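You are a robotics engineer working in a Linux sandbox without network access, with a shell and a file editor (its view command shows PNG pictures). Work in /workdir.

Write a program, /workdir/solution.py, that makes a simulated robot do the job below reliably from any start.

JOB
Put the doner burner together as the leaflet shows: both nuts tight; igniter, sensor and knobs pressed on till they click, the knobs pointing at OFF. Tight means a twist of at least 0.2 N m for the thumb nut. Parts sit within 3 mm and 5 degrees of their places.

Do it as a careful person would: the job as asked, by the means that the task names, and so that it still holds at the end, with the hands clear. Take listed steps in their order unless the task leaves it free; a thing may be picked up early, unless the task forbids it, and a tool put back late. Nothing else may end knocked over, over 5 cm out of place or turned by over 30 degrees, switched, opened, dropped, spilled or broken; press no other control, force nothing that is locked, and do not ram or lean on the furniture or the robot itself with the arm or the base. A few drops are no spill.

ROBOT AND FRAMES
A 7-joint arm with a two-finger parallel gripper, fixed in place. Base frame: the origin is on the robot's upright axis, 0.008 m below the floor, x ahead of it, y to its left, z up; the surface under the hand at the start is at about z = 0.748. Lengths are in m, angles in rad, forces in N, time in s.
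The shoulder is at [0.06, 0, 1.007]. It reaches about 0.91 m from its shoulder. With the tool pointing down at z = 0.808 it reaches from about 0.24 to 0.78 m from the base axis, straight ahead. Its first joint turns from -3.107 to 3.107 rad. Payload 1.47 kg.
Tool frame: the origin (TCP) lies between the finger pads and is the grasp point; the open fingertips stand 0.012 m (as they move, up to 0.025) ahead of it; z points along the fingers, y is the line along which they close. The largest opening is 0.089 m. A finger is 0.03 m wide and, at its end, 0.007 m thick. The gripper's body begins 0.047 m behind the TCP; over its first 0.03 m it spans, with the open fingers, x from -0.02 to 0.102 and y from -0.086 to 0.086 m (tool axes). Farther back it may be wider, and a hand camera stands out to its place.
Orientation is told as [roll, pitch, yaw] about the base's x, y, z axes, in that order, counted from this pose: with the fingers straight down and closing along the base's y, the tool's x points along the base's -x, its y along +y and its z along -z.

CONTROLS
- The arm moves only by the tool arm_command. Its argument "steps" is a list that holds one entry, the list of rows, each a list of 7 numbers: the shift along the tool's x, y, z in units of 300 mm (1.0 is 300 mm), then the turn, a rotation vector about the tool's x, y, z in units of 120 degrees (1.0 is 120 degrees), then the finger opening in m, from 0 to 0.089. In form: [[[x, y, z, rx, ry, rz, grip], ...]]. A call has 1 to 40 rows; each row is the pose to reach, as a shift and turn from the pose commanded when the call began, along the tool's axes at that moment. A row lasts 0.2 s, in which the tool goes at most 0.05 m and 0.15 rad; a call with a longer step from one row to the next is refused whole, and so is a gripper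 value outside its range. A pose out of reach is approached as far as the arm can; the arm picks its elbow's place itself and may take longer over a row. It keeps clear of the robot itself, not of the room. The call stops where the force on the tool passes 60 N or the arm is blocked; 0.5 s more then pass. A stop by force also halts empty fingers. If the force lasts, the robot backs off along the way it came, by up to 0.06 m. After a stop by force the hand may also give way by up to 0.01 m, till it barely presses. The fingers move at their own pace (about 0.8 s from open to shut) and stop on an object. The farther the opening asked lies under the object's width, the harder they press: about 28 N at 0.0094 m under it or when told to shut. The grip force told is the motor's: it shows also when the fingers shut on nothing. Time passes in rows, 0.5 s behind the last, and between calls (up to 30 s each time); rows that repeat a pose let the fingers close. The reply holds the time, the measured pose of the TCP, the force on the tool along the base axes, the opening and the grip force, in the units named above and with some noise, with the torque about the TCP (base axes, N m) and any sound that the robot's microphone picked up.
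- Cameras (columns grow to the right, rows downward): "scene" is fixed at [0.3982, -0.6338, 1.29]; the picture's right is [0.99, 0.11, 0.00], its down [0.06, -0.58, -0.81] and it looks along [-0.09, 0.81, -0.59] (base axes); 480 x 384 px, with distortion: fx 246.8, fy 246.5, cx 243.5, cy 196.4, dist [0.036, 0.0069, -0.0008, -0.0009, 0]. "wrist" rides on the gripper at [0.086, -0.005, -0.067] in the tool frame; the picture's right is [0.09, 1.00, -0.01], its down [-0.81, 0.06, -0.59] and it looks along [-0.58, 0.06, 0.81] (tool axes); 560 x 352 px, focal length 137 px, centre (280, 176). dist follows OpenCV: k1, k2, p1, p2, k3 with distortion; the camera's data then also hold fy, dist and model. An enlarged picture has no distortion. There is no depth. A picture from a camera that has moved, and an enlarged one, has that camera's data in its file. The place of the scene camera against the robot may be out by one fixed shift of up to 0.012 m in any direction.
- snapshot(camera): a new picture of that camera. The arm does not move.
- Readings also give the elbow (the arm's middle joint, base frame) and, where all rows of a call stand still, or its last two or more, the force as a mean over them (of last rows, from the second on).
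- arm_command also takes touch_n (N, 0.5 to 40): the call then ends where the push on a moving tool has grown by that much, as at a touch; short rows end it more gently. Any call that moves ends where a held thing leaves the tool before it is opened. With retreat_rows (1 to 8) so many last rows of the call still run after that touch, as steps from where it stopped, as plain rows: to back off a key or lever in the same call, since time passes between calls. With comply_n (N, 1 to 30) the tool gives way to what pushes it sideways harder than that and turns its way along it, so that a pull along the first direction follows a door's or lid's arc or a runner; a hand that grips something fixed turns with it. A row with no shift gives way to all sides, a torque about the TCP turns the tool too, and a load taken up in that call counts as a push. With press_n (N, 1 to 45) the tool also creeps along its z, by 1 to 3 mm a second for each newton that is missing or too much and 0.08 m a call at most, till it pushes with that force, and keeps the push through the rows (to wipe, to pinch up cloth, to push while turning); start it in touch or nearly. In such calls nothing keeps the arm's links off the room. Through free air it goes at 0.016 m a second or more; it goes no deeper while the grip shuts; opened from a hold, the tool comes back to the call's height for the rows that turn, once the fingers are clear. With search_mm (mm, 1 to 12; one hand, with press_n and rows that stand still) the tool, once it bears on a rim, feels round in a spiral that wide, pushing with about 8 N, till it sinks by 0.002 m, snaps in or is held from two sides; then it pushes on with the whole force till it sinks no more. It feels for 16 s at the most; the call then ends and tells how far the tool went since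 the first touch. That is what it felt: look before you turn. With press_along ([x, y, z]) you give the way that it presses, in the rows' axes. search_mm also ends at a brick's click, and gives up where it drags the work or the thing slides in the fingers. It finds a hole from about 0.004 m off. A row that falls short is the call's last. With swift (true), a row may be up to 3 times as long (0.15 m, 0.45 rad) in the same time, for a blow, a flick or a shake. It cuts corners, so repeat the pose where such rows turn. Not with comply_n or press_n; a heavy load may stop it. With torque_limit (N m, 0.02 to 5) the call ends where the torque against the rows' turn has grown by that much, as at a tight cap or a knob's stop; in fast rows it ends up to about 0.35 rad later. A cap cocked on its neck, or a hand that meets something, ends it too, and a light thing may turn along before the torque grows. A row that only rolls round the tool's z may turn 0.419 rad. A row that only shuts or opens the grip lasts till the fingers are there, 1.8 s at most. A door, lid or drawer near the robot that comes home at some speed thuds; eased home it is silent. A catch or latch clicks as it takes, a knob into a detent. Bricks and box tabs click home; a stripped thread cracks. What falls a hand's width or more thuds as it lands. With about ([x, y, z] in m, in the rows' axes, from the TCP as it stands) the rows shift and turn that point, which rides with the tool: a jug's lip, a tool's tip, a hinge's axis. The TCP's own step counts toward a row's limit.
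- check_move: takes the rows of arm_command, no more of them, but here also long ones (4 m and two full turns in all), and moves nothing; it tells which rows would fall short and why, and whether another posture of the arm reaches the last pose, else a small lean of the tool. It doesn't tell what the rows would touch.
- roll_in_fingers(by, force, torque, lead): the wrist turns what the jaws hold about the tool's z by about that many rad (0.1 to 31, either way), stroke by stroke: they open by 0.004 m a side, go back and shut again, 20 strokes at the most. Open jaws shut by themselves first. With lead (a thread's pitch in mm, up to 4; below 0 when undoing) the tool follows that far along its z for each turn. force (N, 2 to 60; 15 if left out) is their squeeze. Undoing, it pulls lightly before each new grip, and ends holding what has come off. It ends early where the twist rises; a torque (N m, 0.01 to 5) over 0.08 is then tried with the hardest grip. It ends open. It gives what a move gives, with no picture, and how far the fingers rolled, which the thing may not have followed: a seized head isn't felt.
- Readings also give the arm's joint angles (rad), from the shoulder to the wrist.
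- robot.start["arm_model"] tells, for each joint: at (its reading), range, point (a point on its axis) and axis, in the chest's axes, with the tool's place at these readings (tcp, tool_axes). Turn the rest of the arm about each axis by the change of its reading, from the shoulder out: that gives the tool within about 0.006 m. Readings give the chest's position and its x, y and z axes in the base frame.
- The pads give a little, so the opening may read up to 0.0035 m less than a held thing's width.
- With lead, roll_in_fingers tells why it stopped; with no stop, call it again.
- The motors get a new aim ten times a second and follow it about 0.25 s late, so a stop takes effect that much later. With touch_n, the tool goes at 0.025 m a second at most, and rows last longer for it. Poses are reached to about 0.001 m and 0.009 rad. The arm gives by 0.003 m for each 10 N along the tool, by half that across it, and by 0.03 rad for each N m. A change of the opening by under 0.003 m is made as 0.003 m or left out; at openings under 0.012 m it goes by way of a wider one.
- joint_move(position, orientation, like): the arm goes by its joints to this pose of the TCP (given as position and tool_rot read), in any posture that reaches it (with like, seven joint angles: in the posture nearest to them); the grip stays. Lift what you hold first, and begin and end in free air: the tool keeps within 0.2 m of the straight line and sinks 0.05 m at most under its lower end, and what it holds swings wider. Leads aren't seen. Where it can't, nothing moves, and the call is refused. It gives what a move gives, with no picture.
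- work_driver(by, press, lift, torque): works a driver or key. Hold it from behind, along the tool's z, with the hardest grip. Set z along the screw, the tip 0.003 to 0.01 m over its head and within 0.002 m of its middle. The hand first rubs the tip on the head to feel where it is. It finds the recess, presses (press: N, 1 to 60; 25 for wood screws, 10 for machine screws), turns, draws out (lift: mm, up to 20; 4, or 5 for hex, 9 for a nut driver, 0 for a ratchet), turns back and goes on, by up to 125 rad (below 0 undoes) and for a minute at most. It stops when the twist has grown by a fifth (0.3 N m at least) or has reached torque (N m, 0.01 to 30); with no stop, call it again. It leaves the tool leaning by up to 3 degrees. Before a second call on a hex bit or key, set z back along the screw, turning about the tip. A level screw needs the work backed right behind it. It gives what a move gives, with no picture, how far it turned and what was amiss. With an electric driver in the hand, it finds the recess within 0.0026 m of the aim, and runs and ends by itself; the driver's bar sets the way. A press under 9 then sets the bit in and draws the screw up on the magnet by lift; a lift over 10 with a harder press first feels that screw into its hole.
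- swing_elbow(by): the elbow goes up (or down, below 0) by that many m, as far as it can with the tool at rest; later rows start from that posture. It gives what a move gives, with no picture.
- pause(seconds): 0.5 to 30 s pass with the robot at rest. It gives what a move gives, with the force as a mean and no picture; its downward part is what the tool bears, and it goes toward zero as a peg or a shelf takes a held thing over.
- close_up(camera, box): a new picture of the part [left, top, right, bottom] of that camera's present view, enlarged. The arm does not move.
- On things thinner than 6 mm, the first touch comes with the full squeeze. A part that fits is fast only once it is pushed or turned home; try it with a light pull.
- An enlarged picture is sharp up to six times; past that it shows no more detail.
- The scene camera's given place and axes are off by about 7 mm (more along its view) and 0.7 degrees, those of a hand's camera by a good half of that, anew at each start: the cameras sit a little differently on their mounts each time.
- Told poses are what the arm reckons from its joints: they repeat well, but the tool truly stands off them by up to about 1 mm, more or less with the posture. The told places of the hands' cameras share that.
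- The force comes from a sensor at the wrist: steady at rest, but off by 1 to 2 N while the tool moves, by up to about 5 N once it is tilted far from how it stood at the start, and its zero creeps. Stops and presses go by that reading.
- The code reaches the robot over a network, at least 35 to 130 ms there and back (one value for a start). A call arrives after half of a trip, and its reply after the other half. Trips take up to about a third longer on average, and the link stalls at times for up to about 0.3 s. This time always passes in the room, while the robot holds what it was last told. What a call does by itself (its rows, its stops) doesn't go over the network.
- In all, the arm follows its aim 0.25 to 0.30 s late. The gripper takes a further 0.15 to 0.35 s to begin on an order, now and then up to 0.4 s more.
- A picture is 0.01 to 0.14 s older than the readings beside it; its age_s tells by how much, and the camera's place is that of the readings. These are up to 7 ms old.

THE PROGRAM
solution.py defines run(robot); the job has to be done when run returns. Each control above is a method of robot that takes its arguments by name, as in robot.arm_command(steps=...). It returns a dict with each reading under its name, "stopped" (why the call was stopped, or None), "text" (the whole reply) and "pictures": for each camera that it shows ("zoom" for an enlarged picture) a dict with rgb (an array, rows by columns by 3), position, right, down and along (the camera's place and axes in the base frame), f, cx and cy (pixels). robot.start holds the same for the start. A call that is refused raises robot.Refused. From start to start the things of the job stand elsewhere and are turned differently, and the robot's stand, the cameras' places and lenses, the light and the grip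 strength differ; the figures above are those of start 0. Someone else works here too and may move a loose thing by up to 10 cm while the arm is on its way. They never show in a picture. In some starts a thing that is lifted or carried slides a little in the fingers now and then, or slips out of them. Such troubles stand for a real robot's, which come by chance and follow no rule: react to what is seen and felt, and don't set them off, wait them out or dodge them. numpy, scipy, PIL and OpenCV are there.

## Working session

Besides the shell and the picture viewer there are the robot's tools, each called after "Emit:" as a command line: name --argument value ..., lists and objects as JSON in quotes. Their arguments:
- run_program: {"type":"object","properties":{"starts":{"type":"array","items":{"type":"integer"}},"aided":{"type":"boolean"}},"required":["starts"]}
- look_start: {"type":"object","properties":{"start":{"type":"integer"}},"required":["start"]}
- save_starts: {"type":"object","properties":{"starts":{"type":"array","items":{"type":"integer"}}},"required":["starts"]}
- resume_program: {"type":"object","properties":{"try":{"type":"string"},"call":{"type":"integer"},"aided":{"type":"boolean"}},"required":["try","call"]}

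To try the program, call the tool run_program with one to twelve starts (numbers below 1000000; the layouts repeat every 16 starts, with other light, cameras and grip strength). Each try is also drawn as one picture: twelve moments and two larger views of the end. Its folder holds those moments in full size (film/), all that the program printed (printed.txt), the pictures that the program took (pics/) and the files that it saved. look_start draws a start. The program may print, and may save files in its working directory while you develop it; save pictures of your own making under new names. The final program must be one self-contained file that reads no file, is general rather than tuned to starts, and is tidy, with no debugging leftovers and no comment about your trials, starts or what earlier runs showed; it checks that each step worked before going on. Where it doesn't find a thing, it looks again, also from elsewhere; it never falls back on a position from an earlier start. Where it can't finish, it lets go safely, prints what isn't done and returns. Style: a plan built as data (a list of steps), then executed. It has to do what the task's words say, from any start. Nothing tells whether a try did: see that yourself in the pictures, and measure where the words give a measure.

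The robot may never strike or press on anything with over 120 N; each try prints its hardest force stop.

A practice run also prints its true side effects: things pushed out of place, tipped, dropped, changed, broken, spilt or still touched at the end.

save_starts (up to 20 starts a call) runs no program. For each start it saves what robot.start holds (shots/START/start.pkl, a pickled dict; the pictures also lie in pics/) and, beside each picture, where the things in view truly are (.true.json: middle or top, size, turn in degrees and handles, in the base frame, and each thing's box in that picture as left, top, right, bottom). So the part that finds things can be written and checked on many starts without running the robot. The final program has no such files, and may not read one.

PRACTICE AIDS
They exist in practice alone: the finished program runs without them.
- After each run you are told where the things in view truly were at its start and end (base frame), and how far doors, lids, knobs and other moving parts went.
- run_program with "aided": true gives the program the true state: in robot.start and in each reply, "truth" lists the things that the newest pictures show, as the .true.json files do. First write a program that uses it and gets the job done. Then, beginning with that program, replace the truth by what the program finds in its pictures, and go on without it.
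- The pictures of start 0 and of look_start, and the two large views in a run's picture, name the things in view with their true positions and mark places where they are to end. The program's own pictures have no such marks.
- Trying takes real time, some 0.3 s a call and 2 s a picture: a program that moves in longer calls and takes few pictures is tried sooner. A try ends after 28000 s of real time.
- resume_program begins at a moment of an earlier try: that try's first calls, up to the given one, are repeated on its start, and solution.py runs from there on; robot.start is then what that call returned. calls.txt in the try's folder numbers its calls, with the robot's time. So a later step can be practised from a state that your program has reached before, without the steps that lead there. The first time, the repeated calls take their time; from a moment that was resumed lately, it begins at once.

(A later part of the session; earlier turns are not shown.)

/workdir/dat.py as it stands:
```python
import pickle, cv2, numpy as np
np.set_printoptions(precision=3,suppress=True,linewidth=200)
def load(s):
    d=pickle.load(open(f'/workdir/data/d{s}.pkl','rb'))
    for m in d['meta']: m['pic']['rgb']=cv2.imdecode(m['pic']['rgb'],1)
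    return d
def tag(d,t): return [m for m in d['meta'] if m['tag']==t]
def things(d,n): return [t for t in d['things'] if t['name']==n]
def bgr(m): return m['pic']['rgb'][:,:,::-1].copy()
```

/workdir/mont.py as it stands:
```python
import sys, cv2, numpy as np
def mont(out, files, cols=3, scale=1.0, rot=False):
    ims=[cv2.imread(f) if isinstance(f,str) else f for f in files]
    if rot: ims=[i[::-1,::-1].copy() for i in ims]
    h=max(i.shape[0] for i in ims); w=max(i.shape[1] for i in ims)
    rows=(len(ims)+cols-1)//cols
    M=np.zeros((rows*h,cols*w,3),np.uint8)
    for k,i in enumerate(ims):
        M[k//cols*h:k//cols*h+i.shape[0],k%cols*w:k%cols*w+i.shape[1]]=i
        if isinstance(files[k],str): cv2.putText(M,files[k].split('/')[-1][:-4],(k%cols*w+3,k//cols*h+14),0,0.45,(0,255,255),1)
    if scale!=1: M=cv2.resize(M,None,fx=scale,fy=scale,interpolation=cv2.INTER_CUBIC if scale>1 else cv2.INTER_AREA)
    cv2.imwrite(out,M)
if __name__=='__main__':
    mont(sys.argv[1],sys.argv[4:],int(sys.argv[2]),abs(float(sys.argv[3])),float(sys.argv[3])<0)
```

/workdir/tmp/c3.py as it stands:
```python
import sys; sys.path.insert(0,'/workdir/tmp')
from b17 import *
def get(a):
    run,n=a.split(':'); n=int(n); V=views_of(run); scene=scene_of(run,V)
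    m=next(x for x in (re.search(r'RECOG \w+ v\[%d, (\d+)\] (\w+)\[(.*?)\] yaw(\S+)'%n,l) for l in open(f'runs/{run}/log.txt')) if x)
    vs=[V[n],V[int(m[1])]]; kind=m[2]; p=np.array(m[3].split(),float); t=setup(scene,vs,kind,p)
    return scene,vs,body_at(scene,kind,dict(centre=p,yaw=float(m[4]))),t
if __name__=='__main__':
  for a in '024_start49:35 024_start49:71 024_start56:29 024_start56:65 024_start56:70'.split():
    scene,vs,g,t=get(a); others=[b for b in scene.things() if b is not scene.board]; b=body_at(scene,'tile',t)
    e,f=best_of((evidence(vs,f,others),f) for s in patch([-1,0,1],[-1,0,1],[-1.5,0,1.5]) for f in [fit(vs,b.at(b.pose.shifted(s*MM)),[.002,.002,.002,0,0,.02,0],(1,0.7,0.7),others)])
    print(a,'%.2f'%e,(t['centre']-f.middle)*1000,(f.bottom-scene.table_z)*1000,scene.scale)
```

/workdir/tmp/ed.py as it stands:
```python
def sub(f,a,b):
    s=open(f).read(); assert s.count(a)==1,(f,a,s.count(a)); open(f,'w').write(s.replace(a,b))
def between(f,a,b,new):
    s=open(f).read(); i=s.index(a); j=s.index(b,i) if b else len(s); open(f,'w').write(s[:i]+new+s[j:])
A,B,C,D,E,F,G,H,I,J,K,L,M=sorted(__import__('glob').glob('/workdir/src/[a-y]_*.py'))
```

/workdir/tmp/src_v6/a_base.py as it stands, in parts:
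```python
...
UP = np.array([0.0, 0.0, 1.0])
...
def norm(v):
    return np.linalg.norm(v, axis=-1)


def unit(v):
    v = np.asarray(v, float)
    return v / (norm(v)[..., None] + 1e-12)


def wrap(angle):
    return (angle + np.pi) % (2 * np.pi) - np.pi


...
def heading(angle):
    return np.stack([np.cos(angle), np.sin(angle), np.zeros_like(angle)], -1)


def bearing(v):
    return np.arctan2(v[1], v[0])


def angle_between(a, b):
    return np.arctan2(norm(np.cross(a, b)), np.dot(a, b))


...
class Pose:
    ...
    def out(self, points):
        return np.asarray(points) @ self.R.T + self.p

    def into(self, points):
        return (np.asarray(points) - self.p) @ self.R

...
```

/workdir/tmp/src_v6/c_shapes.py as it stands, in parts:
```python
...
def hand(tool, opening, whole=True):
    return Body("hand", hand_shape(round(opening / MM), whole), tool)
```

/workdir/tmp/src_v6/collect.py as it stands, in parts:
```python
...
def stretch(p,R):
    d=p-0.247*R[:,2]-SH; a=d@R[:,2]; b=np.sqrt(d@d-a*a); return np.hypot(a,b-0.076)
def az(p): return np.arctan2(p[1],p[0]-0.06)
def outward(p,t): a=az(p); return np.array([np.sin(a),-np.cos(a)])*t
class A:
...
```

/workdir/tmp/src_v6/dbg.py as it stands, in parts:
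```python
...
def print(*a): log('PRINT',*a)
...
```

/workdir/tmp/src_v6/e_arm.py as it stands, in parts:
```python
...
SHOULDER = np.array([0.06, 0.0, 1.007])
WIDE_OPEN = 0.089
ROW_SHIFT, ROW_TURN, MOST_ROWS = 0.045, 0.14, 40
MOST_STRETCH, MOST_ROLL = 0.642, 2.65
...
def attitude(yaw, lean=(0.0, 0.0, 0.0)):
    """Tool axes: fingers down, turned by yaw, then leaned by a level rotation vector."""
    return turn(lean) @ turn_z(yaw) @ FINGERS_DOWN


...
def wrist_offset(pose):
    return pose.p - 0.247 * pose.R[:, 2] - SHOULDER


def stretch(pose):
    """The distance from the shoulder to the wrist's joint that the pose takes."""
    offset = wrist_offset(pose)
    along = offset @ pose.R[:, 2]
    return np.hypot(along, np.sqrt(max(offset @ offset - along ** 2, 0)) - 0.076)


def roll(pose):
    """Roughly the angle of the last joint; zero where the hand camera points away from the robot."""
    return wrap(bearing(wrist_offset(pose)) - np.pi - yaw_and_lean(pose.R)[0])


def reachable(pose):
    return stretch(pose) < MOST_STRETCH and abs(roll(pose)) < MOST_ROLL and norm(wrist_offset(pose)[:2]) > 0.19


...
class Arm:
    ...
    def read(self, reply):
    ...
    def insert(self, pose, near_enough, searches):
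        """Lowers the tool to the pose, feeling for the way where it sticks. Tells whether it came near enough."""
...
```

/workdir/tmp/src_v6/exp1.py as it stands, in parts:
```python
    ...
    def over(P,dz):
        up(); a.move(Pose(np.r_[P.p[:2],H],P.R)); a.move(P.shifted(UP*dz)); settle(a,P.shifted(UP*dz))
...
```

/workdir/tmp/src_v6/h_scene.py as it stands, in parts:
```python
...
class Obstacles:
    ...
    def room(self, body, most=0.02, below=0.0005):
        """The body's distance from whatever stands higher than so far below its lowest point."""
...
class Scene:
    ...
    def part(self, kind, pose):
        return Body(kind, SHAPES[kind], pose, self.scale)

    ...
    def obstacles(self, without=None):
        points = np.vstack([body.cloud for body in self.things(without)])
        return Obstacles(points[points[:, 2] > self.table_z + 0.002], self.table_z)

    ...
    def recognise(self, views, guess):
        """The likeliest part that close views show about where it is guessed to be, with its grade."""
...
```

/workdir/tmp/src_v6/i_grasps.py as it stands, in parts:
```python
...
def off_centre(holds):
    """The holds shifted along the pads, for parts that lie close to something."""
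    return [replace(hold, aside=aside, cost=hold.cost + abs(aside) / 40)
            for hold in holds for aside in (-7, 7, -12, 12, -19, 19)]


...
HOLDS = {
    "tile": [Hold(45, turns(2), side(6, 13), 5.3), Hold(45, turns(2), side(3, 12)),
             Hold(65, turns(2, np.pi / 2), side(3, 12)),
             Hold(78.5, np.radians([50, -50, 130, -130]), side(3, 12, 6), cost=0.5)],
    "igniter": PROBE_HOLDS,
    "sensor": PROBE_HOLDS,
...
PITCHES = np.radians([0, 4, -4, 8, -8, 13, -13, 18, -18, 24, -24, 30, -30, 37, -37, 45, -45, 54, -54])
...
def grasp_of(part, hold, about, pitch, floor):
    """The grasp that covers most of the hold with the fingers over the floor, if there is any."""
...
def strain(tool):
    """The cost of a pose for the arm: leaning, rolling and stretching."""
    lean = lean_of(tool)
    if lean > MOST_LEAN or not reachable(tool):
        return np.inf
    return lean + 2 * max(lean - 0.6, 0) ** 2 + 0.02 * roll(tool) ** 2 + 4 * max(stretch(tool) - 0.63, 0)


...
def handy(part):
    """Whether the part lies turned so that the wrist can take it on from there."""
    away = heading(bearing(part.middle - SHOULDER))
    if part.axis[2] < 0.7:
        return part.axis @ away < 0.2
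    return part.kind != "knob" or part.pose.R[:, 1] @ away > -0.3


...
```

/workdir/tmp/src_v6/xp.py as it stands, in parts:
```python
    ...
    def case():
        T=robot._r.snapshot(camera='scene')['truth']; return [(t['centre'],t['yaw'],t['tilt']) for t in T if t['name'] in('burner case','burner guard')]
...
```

```bash
cd /workdir && cat tmp/b23.py; cat > tmp/t.py <<'E'
import sys; sys.path.insert(0,'/workdir/tmp')
from c3 import *
scene,vs,g,t=get('026_start74:106'); sc,p=scene.recognise(vs,g); print(p.axis,scene.case.into(p.out([[0,0,0],[0,0,50]])))
ob=scene.obstacles(p)
for holds in (HOLDS['sensor'],off_centre(HOLDS['sensor'])):
    G=[g for h in holds for a in h.turns for pi in PITCHES for g in [grasp_of(p,h,a,pi,max(p.bottom,ob.table_z))] if g]
    R=[g for g in G if np.isfinite(strain(g.tool))]
    print(len(G),len(R),sorted([round(ob.room(hand(g.tool,g.width+0.005))*1000,1) for g in R])[-8:])
cv2.imwrite('tmp/o.png',np.hstack([img(v) for v in vs]))
E
python3 tmp/t.py
```

```text
"""share of parts lying tight against things that can be taken"""
from b18 import *
def one(i):
    rng=np.random.default_rng(i); sc=F.scene
    kind,tilts=[('tile',[0]),('sensor',[90]),('spacer',[0,90,90]),('nut',[0,180]),('knob',[0,130])][i%5]
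    first=[s.kind for s in PLAN].index(kind)+(2 if kind=='tile' else 0)
    sc.fitted={s:sc.case.pose.inverse()*F.targets(s,s.home)[0] for s in PLAN[:first]}
    sc.loose=[b for b in LOOSE if b.kind not in {s.kind for s in PLAN[:first]}]
    ob=sc.obstacles()
    while True:
        p=sc.case.pose.out([rng.uniform(-.25,.35),rng.uniform(-.25,.07),0]); lv=sc.levels(p,0); p[2]=max(lv)
        part=resting(kind,sc.scale,turn_z(rng.uniform(0,7))@turn([np.radians(rng.choice(tilts)),0,0]),p)
        r=ob.room(part,below=-0.002)
        if 0<r<0.004 and min(b.distance(part.cloud).min() for b in sc.things())>-0.0007 and sc.levels(p,0.01)==lv: break
    spot=sc.free_spot(part); t0=time.time()
    for n,holds in enumerate(([h for h in HOLDS[kind] if h.line[1]],HOLDS[kind],off_centre(HOLDS[kind]),None)):
        if not holds or best_grasp(part,holds,ob,lambda h,w:least_crowded(landings(h,w,spot),w,ob)[0]): break
    near=sorted((round(part.distance(b.cloud).min()*1000),b.kind) for b in sc.things())[:2]
    return kind,n,round(time.time()-t0),sc.case.into(part.middle).round().tolist(),round(np.degrees(angle_between(part.axis,UP))),near
F=mk(sys.argv[1]); LOOSE=F.scene.loose
with Pool(2) as p: R=p.map(one,range(100),1)
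for k in ('tile','sensor','spacer','nut','knob'): print(k,np.bincount([r[1] for r in R if r[0]==k],minlength=4),max(r[2] for r in R if r[0]==k))
for r in R:
    if r[1]==3: print(r)
[ 1.  -0.2  0. ] [[191.4   4.2 -37.7]
 [207.1  51.7 -37.3]]
202 37 [np.float64(-7.4), np.float64(-7.3), np.float64(-7.3), np.float64(-4.6), np.float64(-4.5), np.float64(-4.0), np.float64(-3.9), np.float64(-2.7)]
550 96 [np.float64(-4.7), np.float64(-4.6), np.float64(-4.1), np.float64(-4.0), np.float64(-3.9), np.float64(-3.8), np.float64(-3.8), np.float64(-3.7)]
```

View /workdir/tmp/o.png

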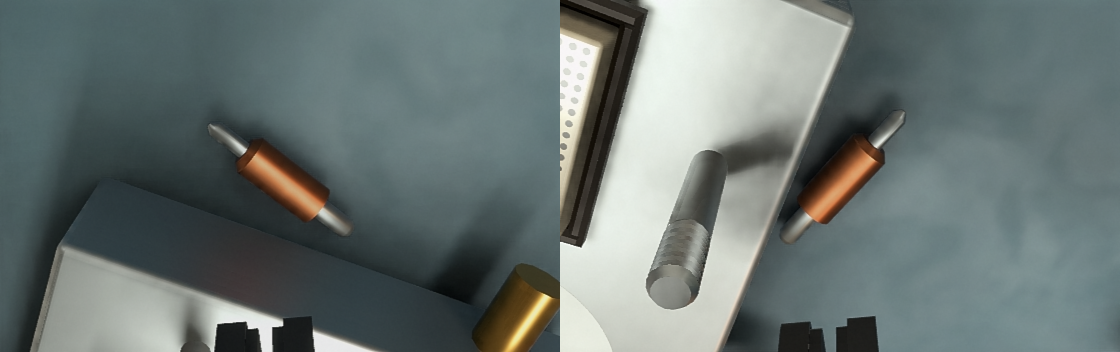

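```bash
cd /workdir && ./ctx 026_start71 "SETDOWN nut" 8 14 1 200; grep -E "RECOG.*nut|sight_held.*nut|PICK nut|SETDOWN nut|PRINT.*nut" runs/026_start71/log.txt | sed 's/  */ /g; s/\[[^]]*\]//g' | cut -c1-120 | head -30; grep -hE -A16 "SETDOWN nut" runs/026_start7[02-7]/log.txt runs/025*/log.txt | grep -E "sight_held|RECOG" | sed 's/  */ /g; s/\[[^]]*\]//g'
```

```text
 t919.2 go<fly_over [ 0.597 -0.0203 0.8495] y-1.04 l0.94 q3 0.25 q7 -2.42 F [-0.4 0.1 0.7] T [-0.12 -0.08 -0.05] w40.3 0
 match pick v[151] 0.87 nut[ 0.5912 -0.008 0.7544] yaw0 tilt178 
 t920.7 go<settle [ 0.5969 -0.0197 0.8008] y-1.04 l0.95 q3 0.21 q7 -2.47 F [-0.3 0.2 0.6] T [-0.11 -0.08 -0.05] w40.3 0
 t921.6 go<settle [ 0.5967 -0.0195 0.8009] y-1.04 l0.94 q3 0.21 q7 -2.47 F [-0.3 0.3 0.6] T [-0.11 -0.07 -0.05] w40.3 0
 t922.5 go<settle [ 0.5962 -0.018 0.8011] y-1.03 l0.94 q3 0.21 q7 -2.48 F [-0.2 0. 0.2] T [-0.05 -0.06 -0.07] w40.3 0
 t924.3 lower<pick [ 0.5964 -0.0175 0.7755] y-1.03 l0.94 q3 0.21 q7 -2.49 F [-0.4 0. 0.5] T [-0.08 -0.07 -0.07] w40.3 0
 t925.8 grip<pick [ 0.5965 -0.0175 0.7757] y-1.03 l0.94 q3 0.21 q7 -2.50 F [-0.3 -0. 0.6] T [-0.09 -0.08 -0.07] w26.0 27
 t927.1 go<pick [ 0.5962 -0.0174 0.7958] y-1.03 l0.94 q3 0.22 q7 -2.48 F [-0.3 0.2 0. ] T [-0.09 -0.06 -0.06] w26.0 27
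 SETDOWN nut
 t928.4 go<fly_over [ 0.5958 -0.0176 0.8501] y-1.03 l0.94 q3 0.23 q7 -2.43 F [-0.4 0.2 0. ] T [-0.09 -0.06 -0.06] w26.0 28
 t932.1 go<fly_over [ 0.5006 -0.0145 0.851 ] y-1.57 l0.62 q3 0.00 q7 -0.86 F [0. 0.6 0. ] T [-0.07 -0.01 -0.04] w26.0 27
 match sight_held v[152] 0.84 nut[ 0.5007 -0.0353 0.8401] yaw0 tilt90 TRUE d[ 0.3 0.3 -0.1] yaw0 tilt91
 t933.8 go<fly_over [ 0.5006 -0.0145 0.851 ] y-1.57 l0.61 q3 0.00 q7 -0.86 F [0. 0.7 0.2] T [-0.07 -0.01 -0.03] w26.0 28
 t934.9 go<travel [ 0.5001 -0.0146 0.7912] y-1.57 l0.61 q3 -0.02 q7 -0.75 F [-0.3 0.7 0.4] T [-0.05 -0.03 0.02] w26.0 28
 t937.6 lower<lay_down [ 0.5004 -0.0145 0.7774] y-1.57 l0.61 q3 -0.02 q7 -0.73 F [-0.3 1. 0.6] T [-0.08 -0.03 0. ] w26.0 27 stopped in row 10: TOUCH
 t938.8 lower<lay_down [ 0.4999 -0.0148 0.7774] y-1.57 l0.61 q3 -0.02 q7 -0.73 F [-0.4 1. 0.7] T [-0.09 0. -0.02] w26.0 27 stopped in row 2: TOUCH
 t940.3 grip<let_go [ 0.5 -0.0149 0.7774] y-1.57 l0.61 q3 -0.02 q7 -0.73 F [-0.1 0.8 0.4] T [-0.1 -0.02 -0.01] w33.2 0
 t941.7 let_go<lay_down [ 0.5004 -0.0151 0.8184] y-1.57 l0.61 q3 -0.00 q7 -0.81 F [-0.1 0.8 0.7] T [-0.06 -0.03 -0.02] w33.2 0
 t942.8 go<fly_over [ 0.4998 -0.015 0.8509] y-1.57 l0.61 q3 0.01 q7 -0.86 F [-0.4 0.7 0.5] T [-0.08 -0.06 0. ] w33.2 0
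 t947.9 go<fly_over [ 0.4929 -0.0348 0.8605] y2.26 l0.01 q3 -0.16 q7 0.80 F [0.2 0.1 0.2] T [-0.05 0.03 -0.04] w33.2 0
 t951.1 go<fly_over [ 0.4993 -0.0438 0.8605] y-2.43 l0.01 q3 -0.11 q7 -0.82 F [0.2 0.3 0.1] T [-0.08 0.02 -0.03] w33.2 0
 RECOG inspect v[153, 154] nut[ 0.5 -0.0356 0.7664] yaw0 tilt90 -> nut[ 0.4973 -0.0267 0.7532] yaw0 tilt0 1.01 TRUE d[ 0.7 -0.3 1.8] yaw-38 tilt0
 PICK nut[ 0.4973 -0.0267 0.7532] yaw0 tilt0 lean4 roll-0.1 play14
 RECOG inspect v nut yaw-0 tilt0 -> nut yaw-0 tilt0 1.00 TRUE d yaw69 tilt0
 PICK nut yaw-0 tilt0 lean4 roll-0.0 play14
PRINT DROP nut 1  h144
PRINT nut 1: dropped
 RECOG inspect v nut yaw32 tilt1 -> nut yaw-159 tilt90 0.35 
 RECOG inspect v nut yaw0 tilt0 -> nut yaw0 tilt178 0.88 
 PICK nut yaw0 tilt178 lean54 roll-2.4 play14
 SETDOWN nut
 match sight_held v 0.84 nut yaw0 tilt90 TRUE d yaw0 tilt91
 RECOG inspect v nut yaw0 tilt90 -> nut yaw0 tilt0 1.01 TRUE d yaw-38 tilt0
 PICK nut yaw0 tilt0 lean4 roll-0.1 play14
 match sight_held v 0.86 nut yaw36 tilt1 TRUE d yaw-1 tilt0
 RECOG check v nut yaw36 tilt0 -> nut yaw36 tilt0 0.96 TRUE d yaw-2 tilt0
 RECOG inspect v nut yaw-0 tilt0 -> nut yaw-0 tilt1 1.00 TRUE d yaw6 tilt0
 PICK nut yaw-0 tilt1 lean0 roll0.0 play14
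PRINT DROP nut 2  h143
PRINT nut 2: dropped
 RECOG inspect v nut yaw-4 tilt0 -> nut yaw0 tilt179 0.87 TRUE d yaw-46 tilt180
 PICK nut yaw0 tilt179 lean54 roll0.0 play14
 SETDOWN nut
 match sight_held v 0.83 nut yaw-135 tilt90 TRUE d yaw-136 tilt89
 RECOG inspect v nut yaw-135 tilt90 -> nut yaw-0 tilt178 0.88 TRUE d yaw-118 tilt180
 PICK nut yaw-0 tilt178 lean54 roll-0.5 play14
 SETDOWN nut
 match sight_held v 0.81 nut yaw-30 tilt90 TRUE d yaw-28 tilt88
 RECOG inspect v nut yaw-30 tilt90 -> nut yaw-0 tilt178 0.87 TRUE d yaw-143 tilt180
 PICK nut yaw-0 tilt178 lean54 roll0.5 play14
 SETDOWN nut
 match sight_held v 0.83 nut yaw119 tilt90 TRUE d yaw-28 tilt89
 RECOG inspect v nut yaw119 tilt90 -> nut yaw-0 tilt178 0.89 
 match sight_held v 0.81 nut yaw-180 tilt91 TRUE d yaw180 tilt91
 RECOG inspect v nut yaw-180 tilt90 -> nut yaw0 tilt1 1.00 TRUE d yaw-159 tilt0
 match sight_held v 0.85 nut yaw-179 tilt90 TRUE d yaw-1 tilt89
 RECOG inspect v nut yaw-180 tilt90 -> nut yaw2 tilt90 0.86 TRUE d yaw3 tilt90
 match sight_held v 0.81 nut yaw90 tilt29 TRUE d yaw15 tilt29
 RECOG inspect v nut yaw90 tilt30 -> nut yaw0 tilt1 1.00 TRUE d yaw16 tilt0
 RECOG inspect v knob yaw-167 tilt0 -> knob yaw-169 tilt0 1.05 TRUE d yaw-168 tilt0
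 match sight_held v 0.77 nut yaw0 tilt90 TRUE d yaw2 tilt89
 RECOG inspect v nut yaw0 tilt90 -> nut yaw179 tilt90 0.78 TRUE d yaw-1 tilt90
 match sight_held v 0.87 nut yaw-150 tilt30 TRUE d yaw93 tilt30
 RECOG inspect v nut yaw-150 tilt30 -> nut yaw-0 tilt0 1.02 TRUE d yaw102 tilt0
 match sight_held v 0.81 nut yaw-15 tilt90 TRUE d yaw165 tilt91
 RECOG inspect v nut yaw-15 tilt90 -> nut yaw164 tilt90 0.77 TRUE d yaw164 tilt90
 match sight_held v 0.85 nut yaw-150 tilt30 TRUE d yaw169 tilt30
 RECOG inspect v nut yaw-150 tilt30 -> nut yaw-0 tilt0 1.00 TRUE d yaw165 tilt0
 match sight_held v 0.87 nut yaw-150 tilt30 TRUE d yaw-168 tilt31
 RECOG inspect v nut yaw-150 tilt30 -> nut yaw-0 tilt0 0.92 TRUE d yaw-170 tilt0
 match sight_held v 0.85 nut yaw180 tilt31 TRUE d yaw140 tilt32
 RECOG inspect v nut yaw-180 tilt30 -> nut yaw0 tilt0 0.97 TRUE d yaw135 tilt0
 match sight_held v 0.86 nut yaw30 tilt30 TRUE d yaw70 tilt30
 RECOG inspect v nut yaw30 tilt30 -> nut yaw0 tilt0 0.83 TRUE d yaw70 tilt0
 match sight_held v 0.73 nut yaw-18 tilt91 TRUE d yaw166 tilt90
 RECOG inspect v nut yaw-16 tilt90 -> nut yaw-14 tilt90 0.79 TRUE d yaw165 tilt90
 match sight_held v 0.79 nut yaw180 tilt90 TRUE d yaw0 tilt90
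 RECOG inspect v nut yaw-180 tilt90 -> nut yaw-2 tilt91 0.75 TRUE d yaw-2 tilt90
 match sight_held v 0.82 nut yaw-60 tilt29 TRUE d yaw13 tilt30
 RECOG inspect v nut yaw-60 tilt30 -> nut yaw0 tilt1 0.78 TRUE d yaw17 tilt0
 match sight_held v 0.77 nut yaw-105 tilt90 TRUE d yaw-106 tilt92
 RECOG inspect v nut yaw-105 tilt90 -> nut yaw-103 tilt89 0.74 TRUE d yaw-104 tilt90
 match sight_held v 0.88 nut yaw-92 tilt31 TRUE d yaw-65 tilt31
 RECOG inspect v nut yaw-92 tilt30 -> nut yaw-0 tilt1 0.87 TRUE d yaw-62 tilt0
```

```bash
cd /workdir && grep -A200 "DROP nut 2" runs/026_start71/log.txt | sed 's/  */ /g' | grep -A22 -m2 "PICK nut" | cut -c1-190 | head -48
```

```text
 PICK nut[0.5392 0.1389 0.7544] yaw0 tilt179 lean54 roll0.0 play14
 t1028.1 go<fly_over [0.527 0.1356 0.8483] y-2.87 l0.94 q3 0.37 q7 -0.17 F [-1. 1. 0.] T [-0.12 -0.08 -0.15] w40.3 0
 match pick v[166] 0.89 nut[0.5396 0.1396 0.7544] yaw0 tilt179 TRUE d[-0.6 -0.6 0.6] yaw-46 tilt180
 t1029.5 go<settle [0.5281 0.1369 0.7998] y-2.87 l0.94 q3 0.33 q7 -0.21 F [-0.7 1. 0.2] T [-0.13 -0.04 -0.16] w40.3 0
 t1031.4 lower<pick [0.5282 0.1368 0.7753] y-2.87 l0.94 q3 0.31 q7 -0.22 F [-0.6 1. 0.1] T [-0.13 -0.04 -0.16] w40.3 0
 t1033.1 grip<pick [0.5282 0.1366 0.7753] y-2.87 l0.94 q3 0.31 q7 -0.22 F [-0.7 1. 0.3] T [-0.14 -0.05 -0.16] w26.7 29
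 t1034.3 go<pick [0.5277 0.1364 0.795 ] y-2.87 l0.94 q3 0.32 q7 -0.21 F [-0.9 0.9 -0.3] T [-0.11 -0.07 -0.16] w26.7 28
 SETDOWN nut
 t1035.7 go<fly_over [0.5275 0.1364 0.8491] y-2.87 l0.94 q3 0.36 q7 -0.17 F [-0.9 1. -0.4] T [-0.12 -0.09 -0.17] w26.7 28
 t1040.0 go<fly_over [0.4748 0.0894 0.8505] y2.36 l0.64 q3 1.27 q7 1.15 F [ 0.2 0.3 -0.1] T [-0.1 0. 0. ] w26.7 27
 t1041.7 keep_elbow_up<fly_over [0.4748 0.0893 0.8506] y2.36 l0.65 q3 0.41 q7 0.65 F [ 0.2 0.2 -0.2] T [-0.08 0. 0. ] w26.7 28 out of reach, approached as far as the arm can: row 1
 match sight_held v[167] 0.83 nut[0.4595 0.1042 0.8387] yaw-135 tilt90 TRUE d[ 0.5 -0.2 0.3] yaw-136 tilt89
 t1043.3 go<fly_over [0.4746 0.0891 0.8502] y2.36 l0.65 q3 0.41 q7 0.65 F [ 0.2 0.1 -0.2] T [-0.06 0. -0.01] w26.7 28
 t1044.3 go<travel [0.4749 0.0889 0.7912] y2.36 l0.65 q3 0.39 q7 0.62 F [0.1 0.2 0.2] T [-0.1 -0.02 0. ] w26.7 28
 t1047.0 lower<lay_down [0.4749 0.089 0.7774] y2.36 l0.65 q3 0.38 q7 0.62 F [-0.1 0.4 0.9] T [-0.11 -0.04 -0.02] w26.7 28 stopped in row 10: TOUCH
 t1048.2 lower<lay_down [0.4748 0.0889 0.7774] y2.36 l0.65 q3 0.38 q7 0.62 F [-0.2 0. 1. ] T [-0.11 0. 0. ] w26.7 28 stopped in row 2: TOUCH
 t1049.4 grip<let_go [0.4748 0.0889 0.7774] y2.36 l0.65 q3 0.38 q7 0.62 F [0. 0.2 0.4] T [-0.1 -0.02 0. ] w33.5 0
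 t1050.9 let_go<lay_down [0.4746 0.0888 0.8174] y2.36 l0.64 q3 0.39 q7 0.63 F [0.3 0. 0.1] T [-0.05 0.05 -0.01] w33.5 0
 t1052.0 go<fly_over [0.475 0.0889 0.8502] y2.36 l0.65 q3 0.39 q7 0.65 F [0.1 0.2 0.2] T [-0.08 -0.01 -0.01] w33.5 0
 t1054.1 go<fly_over [0.4525 0.1024 0.8597] y2.59 l0.00 q3 0.48 q7 0.77 F [ 0.2 0.6 -0.1] T [-0.13 0.04 -0.03] w33.5 0
 t1057.3 go<fly_over [0.4612 0.0969 0.8592] y-2.09 l0.00 q3 0.41 q7 -0.83 F [ 0.2 0.3 -0.1] T [-0.08 0.03 -0.02] w33.5 0
 RECOG inspect v[168, 169] nut[0.4595 0.1038 0.7655] yaw-135 tilt90 -> nut[0.4535 0.1154 0.7542] yaw-0 tilt178 0.88 TRUE d[0.5 0.6 0.8] yaw-118 tilt180
 PICK nut[0.4535 0.1154 0.7542] yaw-0 tilt178 lean54 roll-0.5 play14
 t1068.6 go<fly_over [0.4437 0.1095 0.8488] y-2.61 l0.95 q3 0.10 q7 -2.79 F [-0.8 0.6 -0.2] T [-0.08 -0.08 -0.14] w40.9 0
 match pick v[170] 0.88 nut[0.454 0.1161 0.7542] yaw-0 tilt178 TRUE d[ 0. -0.1 0.8] yaw-118 tilt180
 t1070.0 go<settle [0.4442 0.1104 0.8002] y-2.61 l0.95 q3 0.10 q7 -2.97 F [-0.5 0.9 0. ] T [-0.11 -0.06 -0.16] w40.9 0
 t1071.9 lower<pick [0.4447 0.1107 0.775 ] y-2.62 l0.95 q3 0.09 q7 -3.04 F [-0.7 0.7 0. ] T [-0.1 -0.08 -0.12] w40.9 0
 t1073.6 grip<pick [0.4446 0.1107 0.7752] y-2.61 l0.95 q3 0.09 q7 -3.04 F [-0.7 0.9 0.6] T [-0.11 -0.07 -0.13] w26.7 28
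 t1074.9 go<pick [0.4437 0.1106 0.7951] y-2.61 l0.95 q3 0.10 q7 -2.99 F [-0.9 1. -0.4] T [-0.13 -0.1 -0.2 ] w26.7 28
 SETDOWN nut
 t1076.2 go<fly_over [0.4439 0.1108 0.8502] y-2.61 l0.95 q3 0.12 q7 -2.79 F [-0.6 1. -0.5] T [-0.12 -0.07 -0.17] w26.7 28
 t1080.8 go<fly_over [0.4709 0.1225 0.8501] y-2.10 l0.66 q3 0.93 q7 -0.13 F [0. 0.7 0.3] T [-0.05 -0.05 0. ] w26.7 28
 t1082.2 keep_elbow_up<fly_over [0.4707 0.1217 0.851 ] y-2.10 l0.65 q3 0.48 q7 -0.29 F [0. 0.9 0.1] T [-0.09 -0.02 0.02] w26.7 28 out of reach, approached as far as the arm can: row 1
 match sight_held v[171] 0.81 nut[0.46 0.1033 0.8409] yaw-30 tilt90 TRUE d[-0. 0.7 0.1] yaw-28 tilt88
 t1083.7 go<fly_over [0.4706 0.1218 0.8507] y-2.10 l0.66 q3 0.48 q7 -0.29 F [0.2 0.9 0.1] T [-0.09 -0.01 0.01] w26.7 28
 t1084.8 go<travel [0.4713 0.1223 0.7926] y-2.09 l0.66 q3 0.45 q7 -0.24 F [0.1 0.9 0.3] T [-0.08 -0.03 0.01] w26.7 28
 t1087.5 lower<lay_down [0.4705 0.1223 0.7774] y-2.10 l0.65 q3 0.44 q7 -0.22 F [-0.2 0.8 0.9] T [-0.07 0. 0.01] w26.7 28 stopped in row 10: TOUCH
 t1088.7 lower<lay_down [0.4705 0.1223 0.7774] y-2.10 l0.65 q3 0.44 q7 -0.22 F [-0.1 0.9 0.8] T [-0.08 -0.02 0.02] w26.7 28 stopped in row 2: TOUCH
 t1089.9 grip<let_go [0.4705 0.1223 0.7774] y-2.10 l0.65 q3 0.44 q7 -0.22 F [0. 0.8 0.4] T [-0.09 -0.02 0.01] w33.5 0
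 t1091.4 let_go<lay_down [0.4713 0.1222 0.8191] y-2.09 l0.65 q3 0.46 q7 -0.27 F [-0.1 0.7 0.6] T [-0.07 -0.05 0. ] w33.5 0
 t1092.5 go<fly_over [0.4712 0.1224 0.8504] y-2.09 l0.65 q3 0.47 q7 -0.30 F [0.1 0.7 0.4] T [-0.07 -0.02 -0.01] w33.5 0
 t1096.6 go<fly_over [0.4532 0.102 0.8619] y2.59 l0.00 q3 0.32 q7 0.79 F [ 0.2 0.4 -0.2] T [-0.08 0.02 -0.02] w33.5 0
 t1099.8 go<fly_over [0.4628 0.0965 0.8612] y-2.09 l0.00 q3 0.27 q7 -0.82 F [ 0.3 0.4 -0.1] T [-0.1 0.03 -0.02] w33.5 0
 RECOG inspect v[172, 173] nut[0.4599 0.1039 0.7673] yaw-30 tilt90 -> nut[0.4579 0.0926 0.7543] yaw-0 tilt178 0.87 TRUE d[0.1 0.4 0.7] yaw-143 tilt180
 PICK nut[0.4579 0.0926 0.7543] yaw-0 tilt178 lean54 roll0.5 play14
```

```bash
cd /workdir && python3 - <<'E'
exec(open('/workdir/tmp/ed.py').read())
between(E,'def reachable(pose):','def outward(','''def wrist_joints(pose):
    """The angles of the last two joints with the elbow up."""
    fingers, offset = pose.R[:, 2], wrist_offset(pose)
    forearm = unit(offset)
    for _ in range(3):
        joint = offset - WRIST_CRANK * unit(forearm - (forearm @ fingers) * fingers)
        span = norm(joint)
        droop = np.arccos(min((span ** 2 + FOREARM ** 2 - UPPER_ARM ** 2) / (2 * span * FOREARM), 1))
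        slope = np.arcsin(joint[2] / span) - droop - FOREARM_KINK
        forearm = np.cos(slope) * heading(bearing(joint)) + np.sin(slope) * UP
    rough = roll(pose)
    return angle_between(forearm, fingers), rough - wrap(bearing(forearm @ pose.R) + rough)


def reachable(pose):
    """Whether the arm gets there without straightening its wrist, which could make it flip over."""
    if stretch(pose) > MOST_STRETCH or abs(roll(pose)) > MOST_ROLL or norm(wrist_offset(pose)[:2]) < 0.19:
        return False
    bend, last = wrist_joints(pose)
    return bend > 0.2 and abs(last) < MOST_ROLL + 0.15


''')
sub(E,"np.sqrt(max(offset @ offset - along ** 2, 0)) - 0.076)","np.sqrt(max(offset @ offset - along ** 2, 0)) - WRIST_CRANK)")
sub(E,"pose.p - 0.247 * pose.R[:, 2]","pose.p - HAND_LENGTH * pose.R[:, 2]")
sub(E,"WIDE_OPEN = 0.089\n","UPPER_ARM, FOREARM, FOREARM_KINK, WRIST_CRANK, HAND_LENGTH = 0.298, 0.351, 0.22, 0.076, 0.247\nWIDE_OPEN = 0.089\n")
sub(I,"        return part.axis @ away < 0.2\n","        return -0.55 < unit(part.axis * [1, 1, 0]) @ away < 0.2\n")
E
cat > tmp/t.py <<'E'
import sys; sys.path.insert(0,'/workdir')
from lib import *
for lean in (0,0.2,0.5,0.9):
    for r in (0.25,0.3,0.35,0.45,0.55,0.65):
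        print(lean,r,['%.2f %.2f %d'%(*wrist_joints(p),reachable(p)) for side in np.radians([0,30,60,90,120]) for p in [Pose(np.array([0.06+r,0,0.765]),attitude(-np.pi+side,np.cross(heading(side),UP)*lean))]])
E
python3 tmp/t.py; timeout 550 python3 tmp/b18.py 026_start71
```

```text
0 0.25 ['0.37 0.00 1', '0.37 -0.52 1', '0.37 -1.05 1', '0.37 -1.57 1', '0.37 -2.09 1']
0 0.3 ['0.37 0.00 1', '0.37 -0.52 1', '0.37 -1.05 1', '0.37 -1.57 1', '0.37 -2.09 1']
0 0.35 ['0.40 0.00 1', '0.40 -0.52 1', '0.40 -1.05 1', '0.40 -1.57 1', '0.40 -2.09 1']
0 0.45 ['0.52 0.00 1', '0.52 -0.52 1', '0.52 -1.05 1', '0.52 -1.57 1', '0.52 -2.09 1']
0 0.55 ['0.68 0.00 1', '0.68 -0.52 1', '0.68 -1.05 1', '0.68 -1.57 1', '0.68 -2.09 1']
0 0.65 ['0.92 0.00 1', '0.92 -0.52 1', '0.92 -1.05 1', '0.92 -1.57 1', '0.92 -2.09 1']
0.2 0.25 ['0.06 0.00 0', '0.16 -1.32 0', '0.30 -1.69 1', '0.44 -2.10 1', '0.54 -2.47 1']
0.2 0.3 ['0.05 0.00 0', '0.15 -1.29 0', '0.30 -1.68 1', '0.44 -2.08 1', '0.55 -2.45 1']
0.2 0.35 ['0.08 0.00 0', '0.17 -1.13 0', '0.32 -1.62 1', '0.47 -2.04 1', '0.59 -2.42 1']
0.2 0.45 ['0.20 0.00 0', '0.27 -0.89 1', '0.42 -1.49 1', '0.57 -1.95 1', '0.70 -2.36 1']
0.2 0.55 ['0.35 0.00 1', '0.42 -0.77 1', '0.56 -1.37 1', '0.72 -1.86 1', '0.87 -2.30 1']
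0.2 0.65 ['0.55 0.00 1', '0.61 -0.68 1', '0.76 -1.27 1', '0.95 -1.78 1', '1.13 -2.24 1']
0.5 0.25 ['0.11 3.14 0', '0.24 -2.54 0', '0.50 -2.42 1', '0.69 -2.58 1', '0.83 -2.75 1']
0.5 0.3 ['0.09 3.14 0', '0.26 -2.58 1', '0.49 -2.42 1', '0.70 -2.53 1', '0.86 -2.71 1']
0.5 0.35 ['0.05 3.14 0', '0.26 -2.56 1', '0.49 -2.36 1', '0.72 -2.47 1', '0.90 -2.66 1']
0.5 0.45 ['0.35 3.14 0', '0.25 -2.40 1', '0.51 -2.18 1', '0.79 -2.34 1', '1.02 -2.57 1']
0.5 0.55 ['0.17 3.14 0', '0.25 -1.98 1', '0.58 -1.96 1', '0.90 -2.19 1', '1.20 -2.47 1']
0.5 0.65 ['0.03 0.00 0', '0.32 -1.40 1', '0.69 -1.73 1', '1.09 -2.03 1', '1.57 -2.30 0']
0.9 0.25 ['0.74 3.14 0', '0.83 -2.97 0', '0.93 -2.92 0', '1.06 -2.88 0', '1.21 -2.91 0']
0.9 0.3 ['0.74 3.14 0', '0.80 -2.97 0', '0.92 -2.86 0', '1.08 -2.82 0', '1.26 -2.86 0']
0.9 0.35 ['0.70 3.14 0', '0.76 -2.93 0', '0.90 -2.80 0', '1.10 -2.75 1', '1.32 -2.81 0']
0.9 0.45 ['0.58 3.14 0', '0.68 -2.82 0', '0.88 -2.65 1', '1.16 -2.61 1', '1.46 -2.68 1']
0.9 0.55 ['0.42 3.14 0', '0.58 -2.67 1', '0.87 -2.47 1', '1.24 -2.44 1', '1.67 -2.52 1']
0.9 0.65 ['0.22 3.14 0', '0.50 -2.46 1', '0.89 -2.25 1', '1.39 -2.21 1', '1.92 -2.31 0']
('spacer', 90, 0, 0) IN(54,36) 0s
('spacer', 90, 0, 90) (30,40)t20 f3 > IN(4,4) 2s
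('spacer', 90, 0, 200) IN(37,53) 0s
('spacer', 90, 0, 300) IN(37,53) 0s
('sensor', 90, 0, 0) IN(45,45) 0s
('sensor', 90, 0, 90) IN(37,53) 0s
('sensor', 90, 0, 200) IN(45,45) 0s
('sensor', 90, 0, 300) IN(45,45) 0s
('nut', 90, 0, 0) (37,23)t30 f0 > IN(4,4) 2s
('nut', 90, 0, 90) (24,36)t30 f1 > IN(4,4) 1s
('nut', 90, 0, 200) (30,30)t30 f0 > IN(4,4) 2s
('nut', 90, 0, 300) (37,23)t30 f0 > IN(4,4) 2s
('nut', 180, 0, 0) (37,53)t90 f11 > (37,23)t30 f0 > IN(4,4) 8s
('nut', 180, 0, 90) (37,53)t90 f11 > (37,23)t30 f0 > IN(4,4) 8s
('nut', 180, 0, 200) (37,53)t90 f11 > (37,23)t30 f0 > IN(4,4) 8s
('nut', 180, 0, 300) (37,53)t90 f11 > (37,23)t30 f0 > IN(4,4) 8s
('nut', 35, 0, 0) IN(8,27) 0s
('nut', 35, 0, 90) IN(30,5) 0s
('nut', 35, 0, 200) IN(8,27) 0s
('nut', 35, 0, 300) IN(4,31) 0s
('knob', 130, 0, 0) (54,36)t40 f0 > IN(0,0) 1s
('knob', 130, 0, 90) (45,45)t40 f0 > IN(0,0) 1s
('knob', 130, 0, 200) (54,36)t40 f0 > IN(0,0) 1s
('knob', 130, 0, 300) (45,45)t40 f0 > IN(0,0) 1s
('knob', 130, 90, 0) (54,36)t40 f0 > IN(0,0) 1s
('knob', 130, 90, 90) (37,53)t40 f0 > IN(0,0) 0s
('knob', 130, 90, 200) (37,53)t40 f0 > IN(0,0) 1s
('knob', 130, 90, 300) (55,37)t40 f0 > IN(0,0) 1s
('knob', 180, 0, 0) (37,53)t90 f0 > (37,33)t20 f0 > IN(0,0) 5s
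('knob', 180, 0, 90) (37,53)t90 f0 > (45,25)t20 f0 > IN(0,0) 5s
('knob', 180, 0, 200) (37,53)t90 f0 > (45,25)t20 f0 > IN(0,0) 6s
('knob', 180, 0, 300) (37,53)t90 f0 > (37,33)t20 f0 > IN(0,0) 6s
('knob', 90, 0, 0) (37,33)t20 f0 > IN(0,0) 1s
('knob', 90, 0, 90) (37,33)t20 f0 > IN(0,0) 1s
('knob', 90, 0, 200) (37,33)t20 f0 > IN(0,0) 1s
('knob', 90, 0, 300) (37,33)t20 f0 > IN(0,0) 1s
('tile', 30, 0, 0) (30,0)t0 f-0 > IN(0,0) 0s
('tile', 30, 0, 90) (30,0)t0 f-0 > IN(0,0) 0s
('tile', 30, 0, 200) (30,0)t0 f-0 > IN(0,0) 0s
('tile', 30, 0, 300) (30,0)t0 f-0 > IN(0,0) 0s
('tile', 30, 90, 0) IN(30,0) 0s
('tile', 30, 90, 90) IN(30,0) 0s
('tile', 30, 90, 200) IN(30,0) 0s
('tile', 30, 90, 300) IN(30,0) 0s
('tile', 90, 0, 0) (45,15)t30 f0 > IN(0,0) 0s
('tile', 90, 0, 90) (30,30)t30 f4 > IN(0,0) 0s
('tile', 90, 0, 200) (45,15)t30 f0 > IN(0,0) 0s
('tile', 90, 0, 300) (45,15)t30 f0 > IN(0,0) 0s
('tile', 90, 90, 0) (24,36)t30 f0 > IN(0,0) 0s
('tile', 90, 90, 90) (30,30)t30 f0 > IN(0,0) 0s
('tile', 90, 90, 200) (30,30)t30 f0 > IN(0,0) 0s
('tile', 90, 90, 300) (30,30)t30 f0 > IN(0,0) 0s
```

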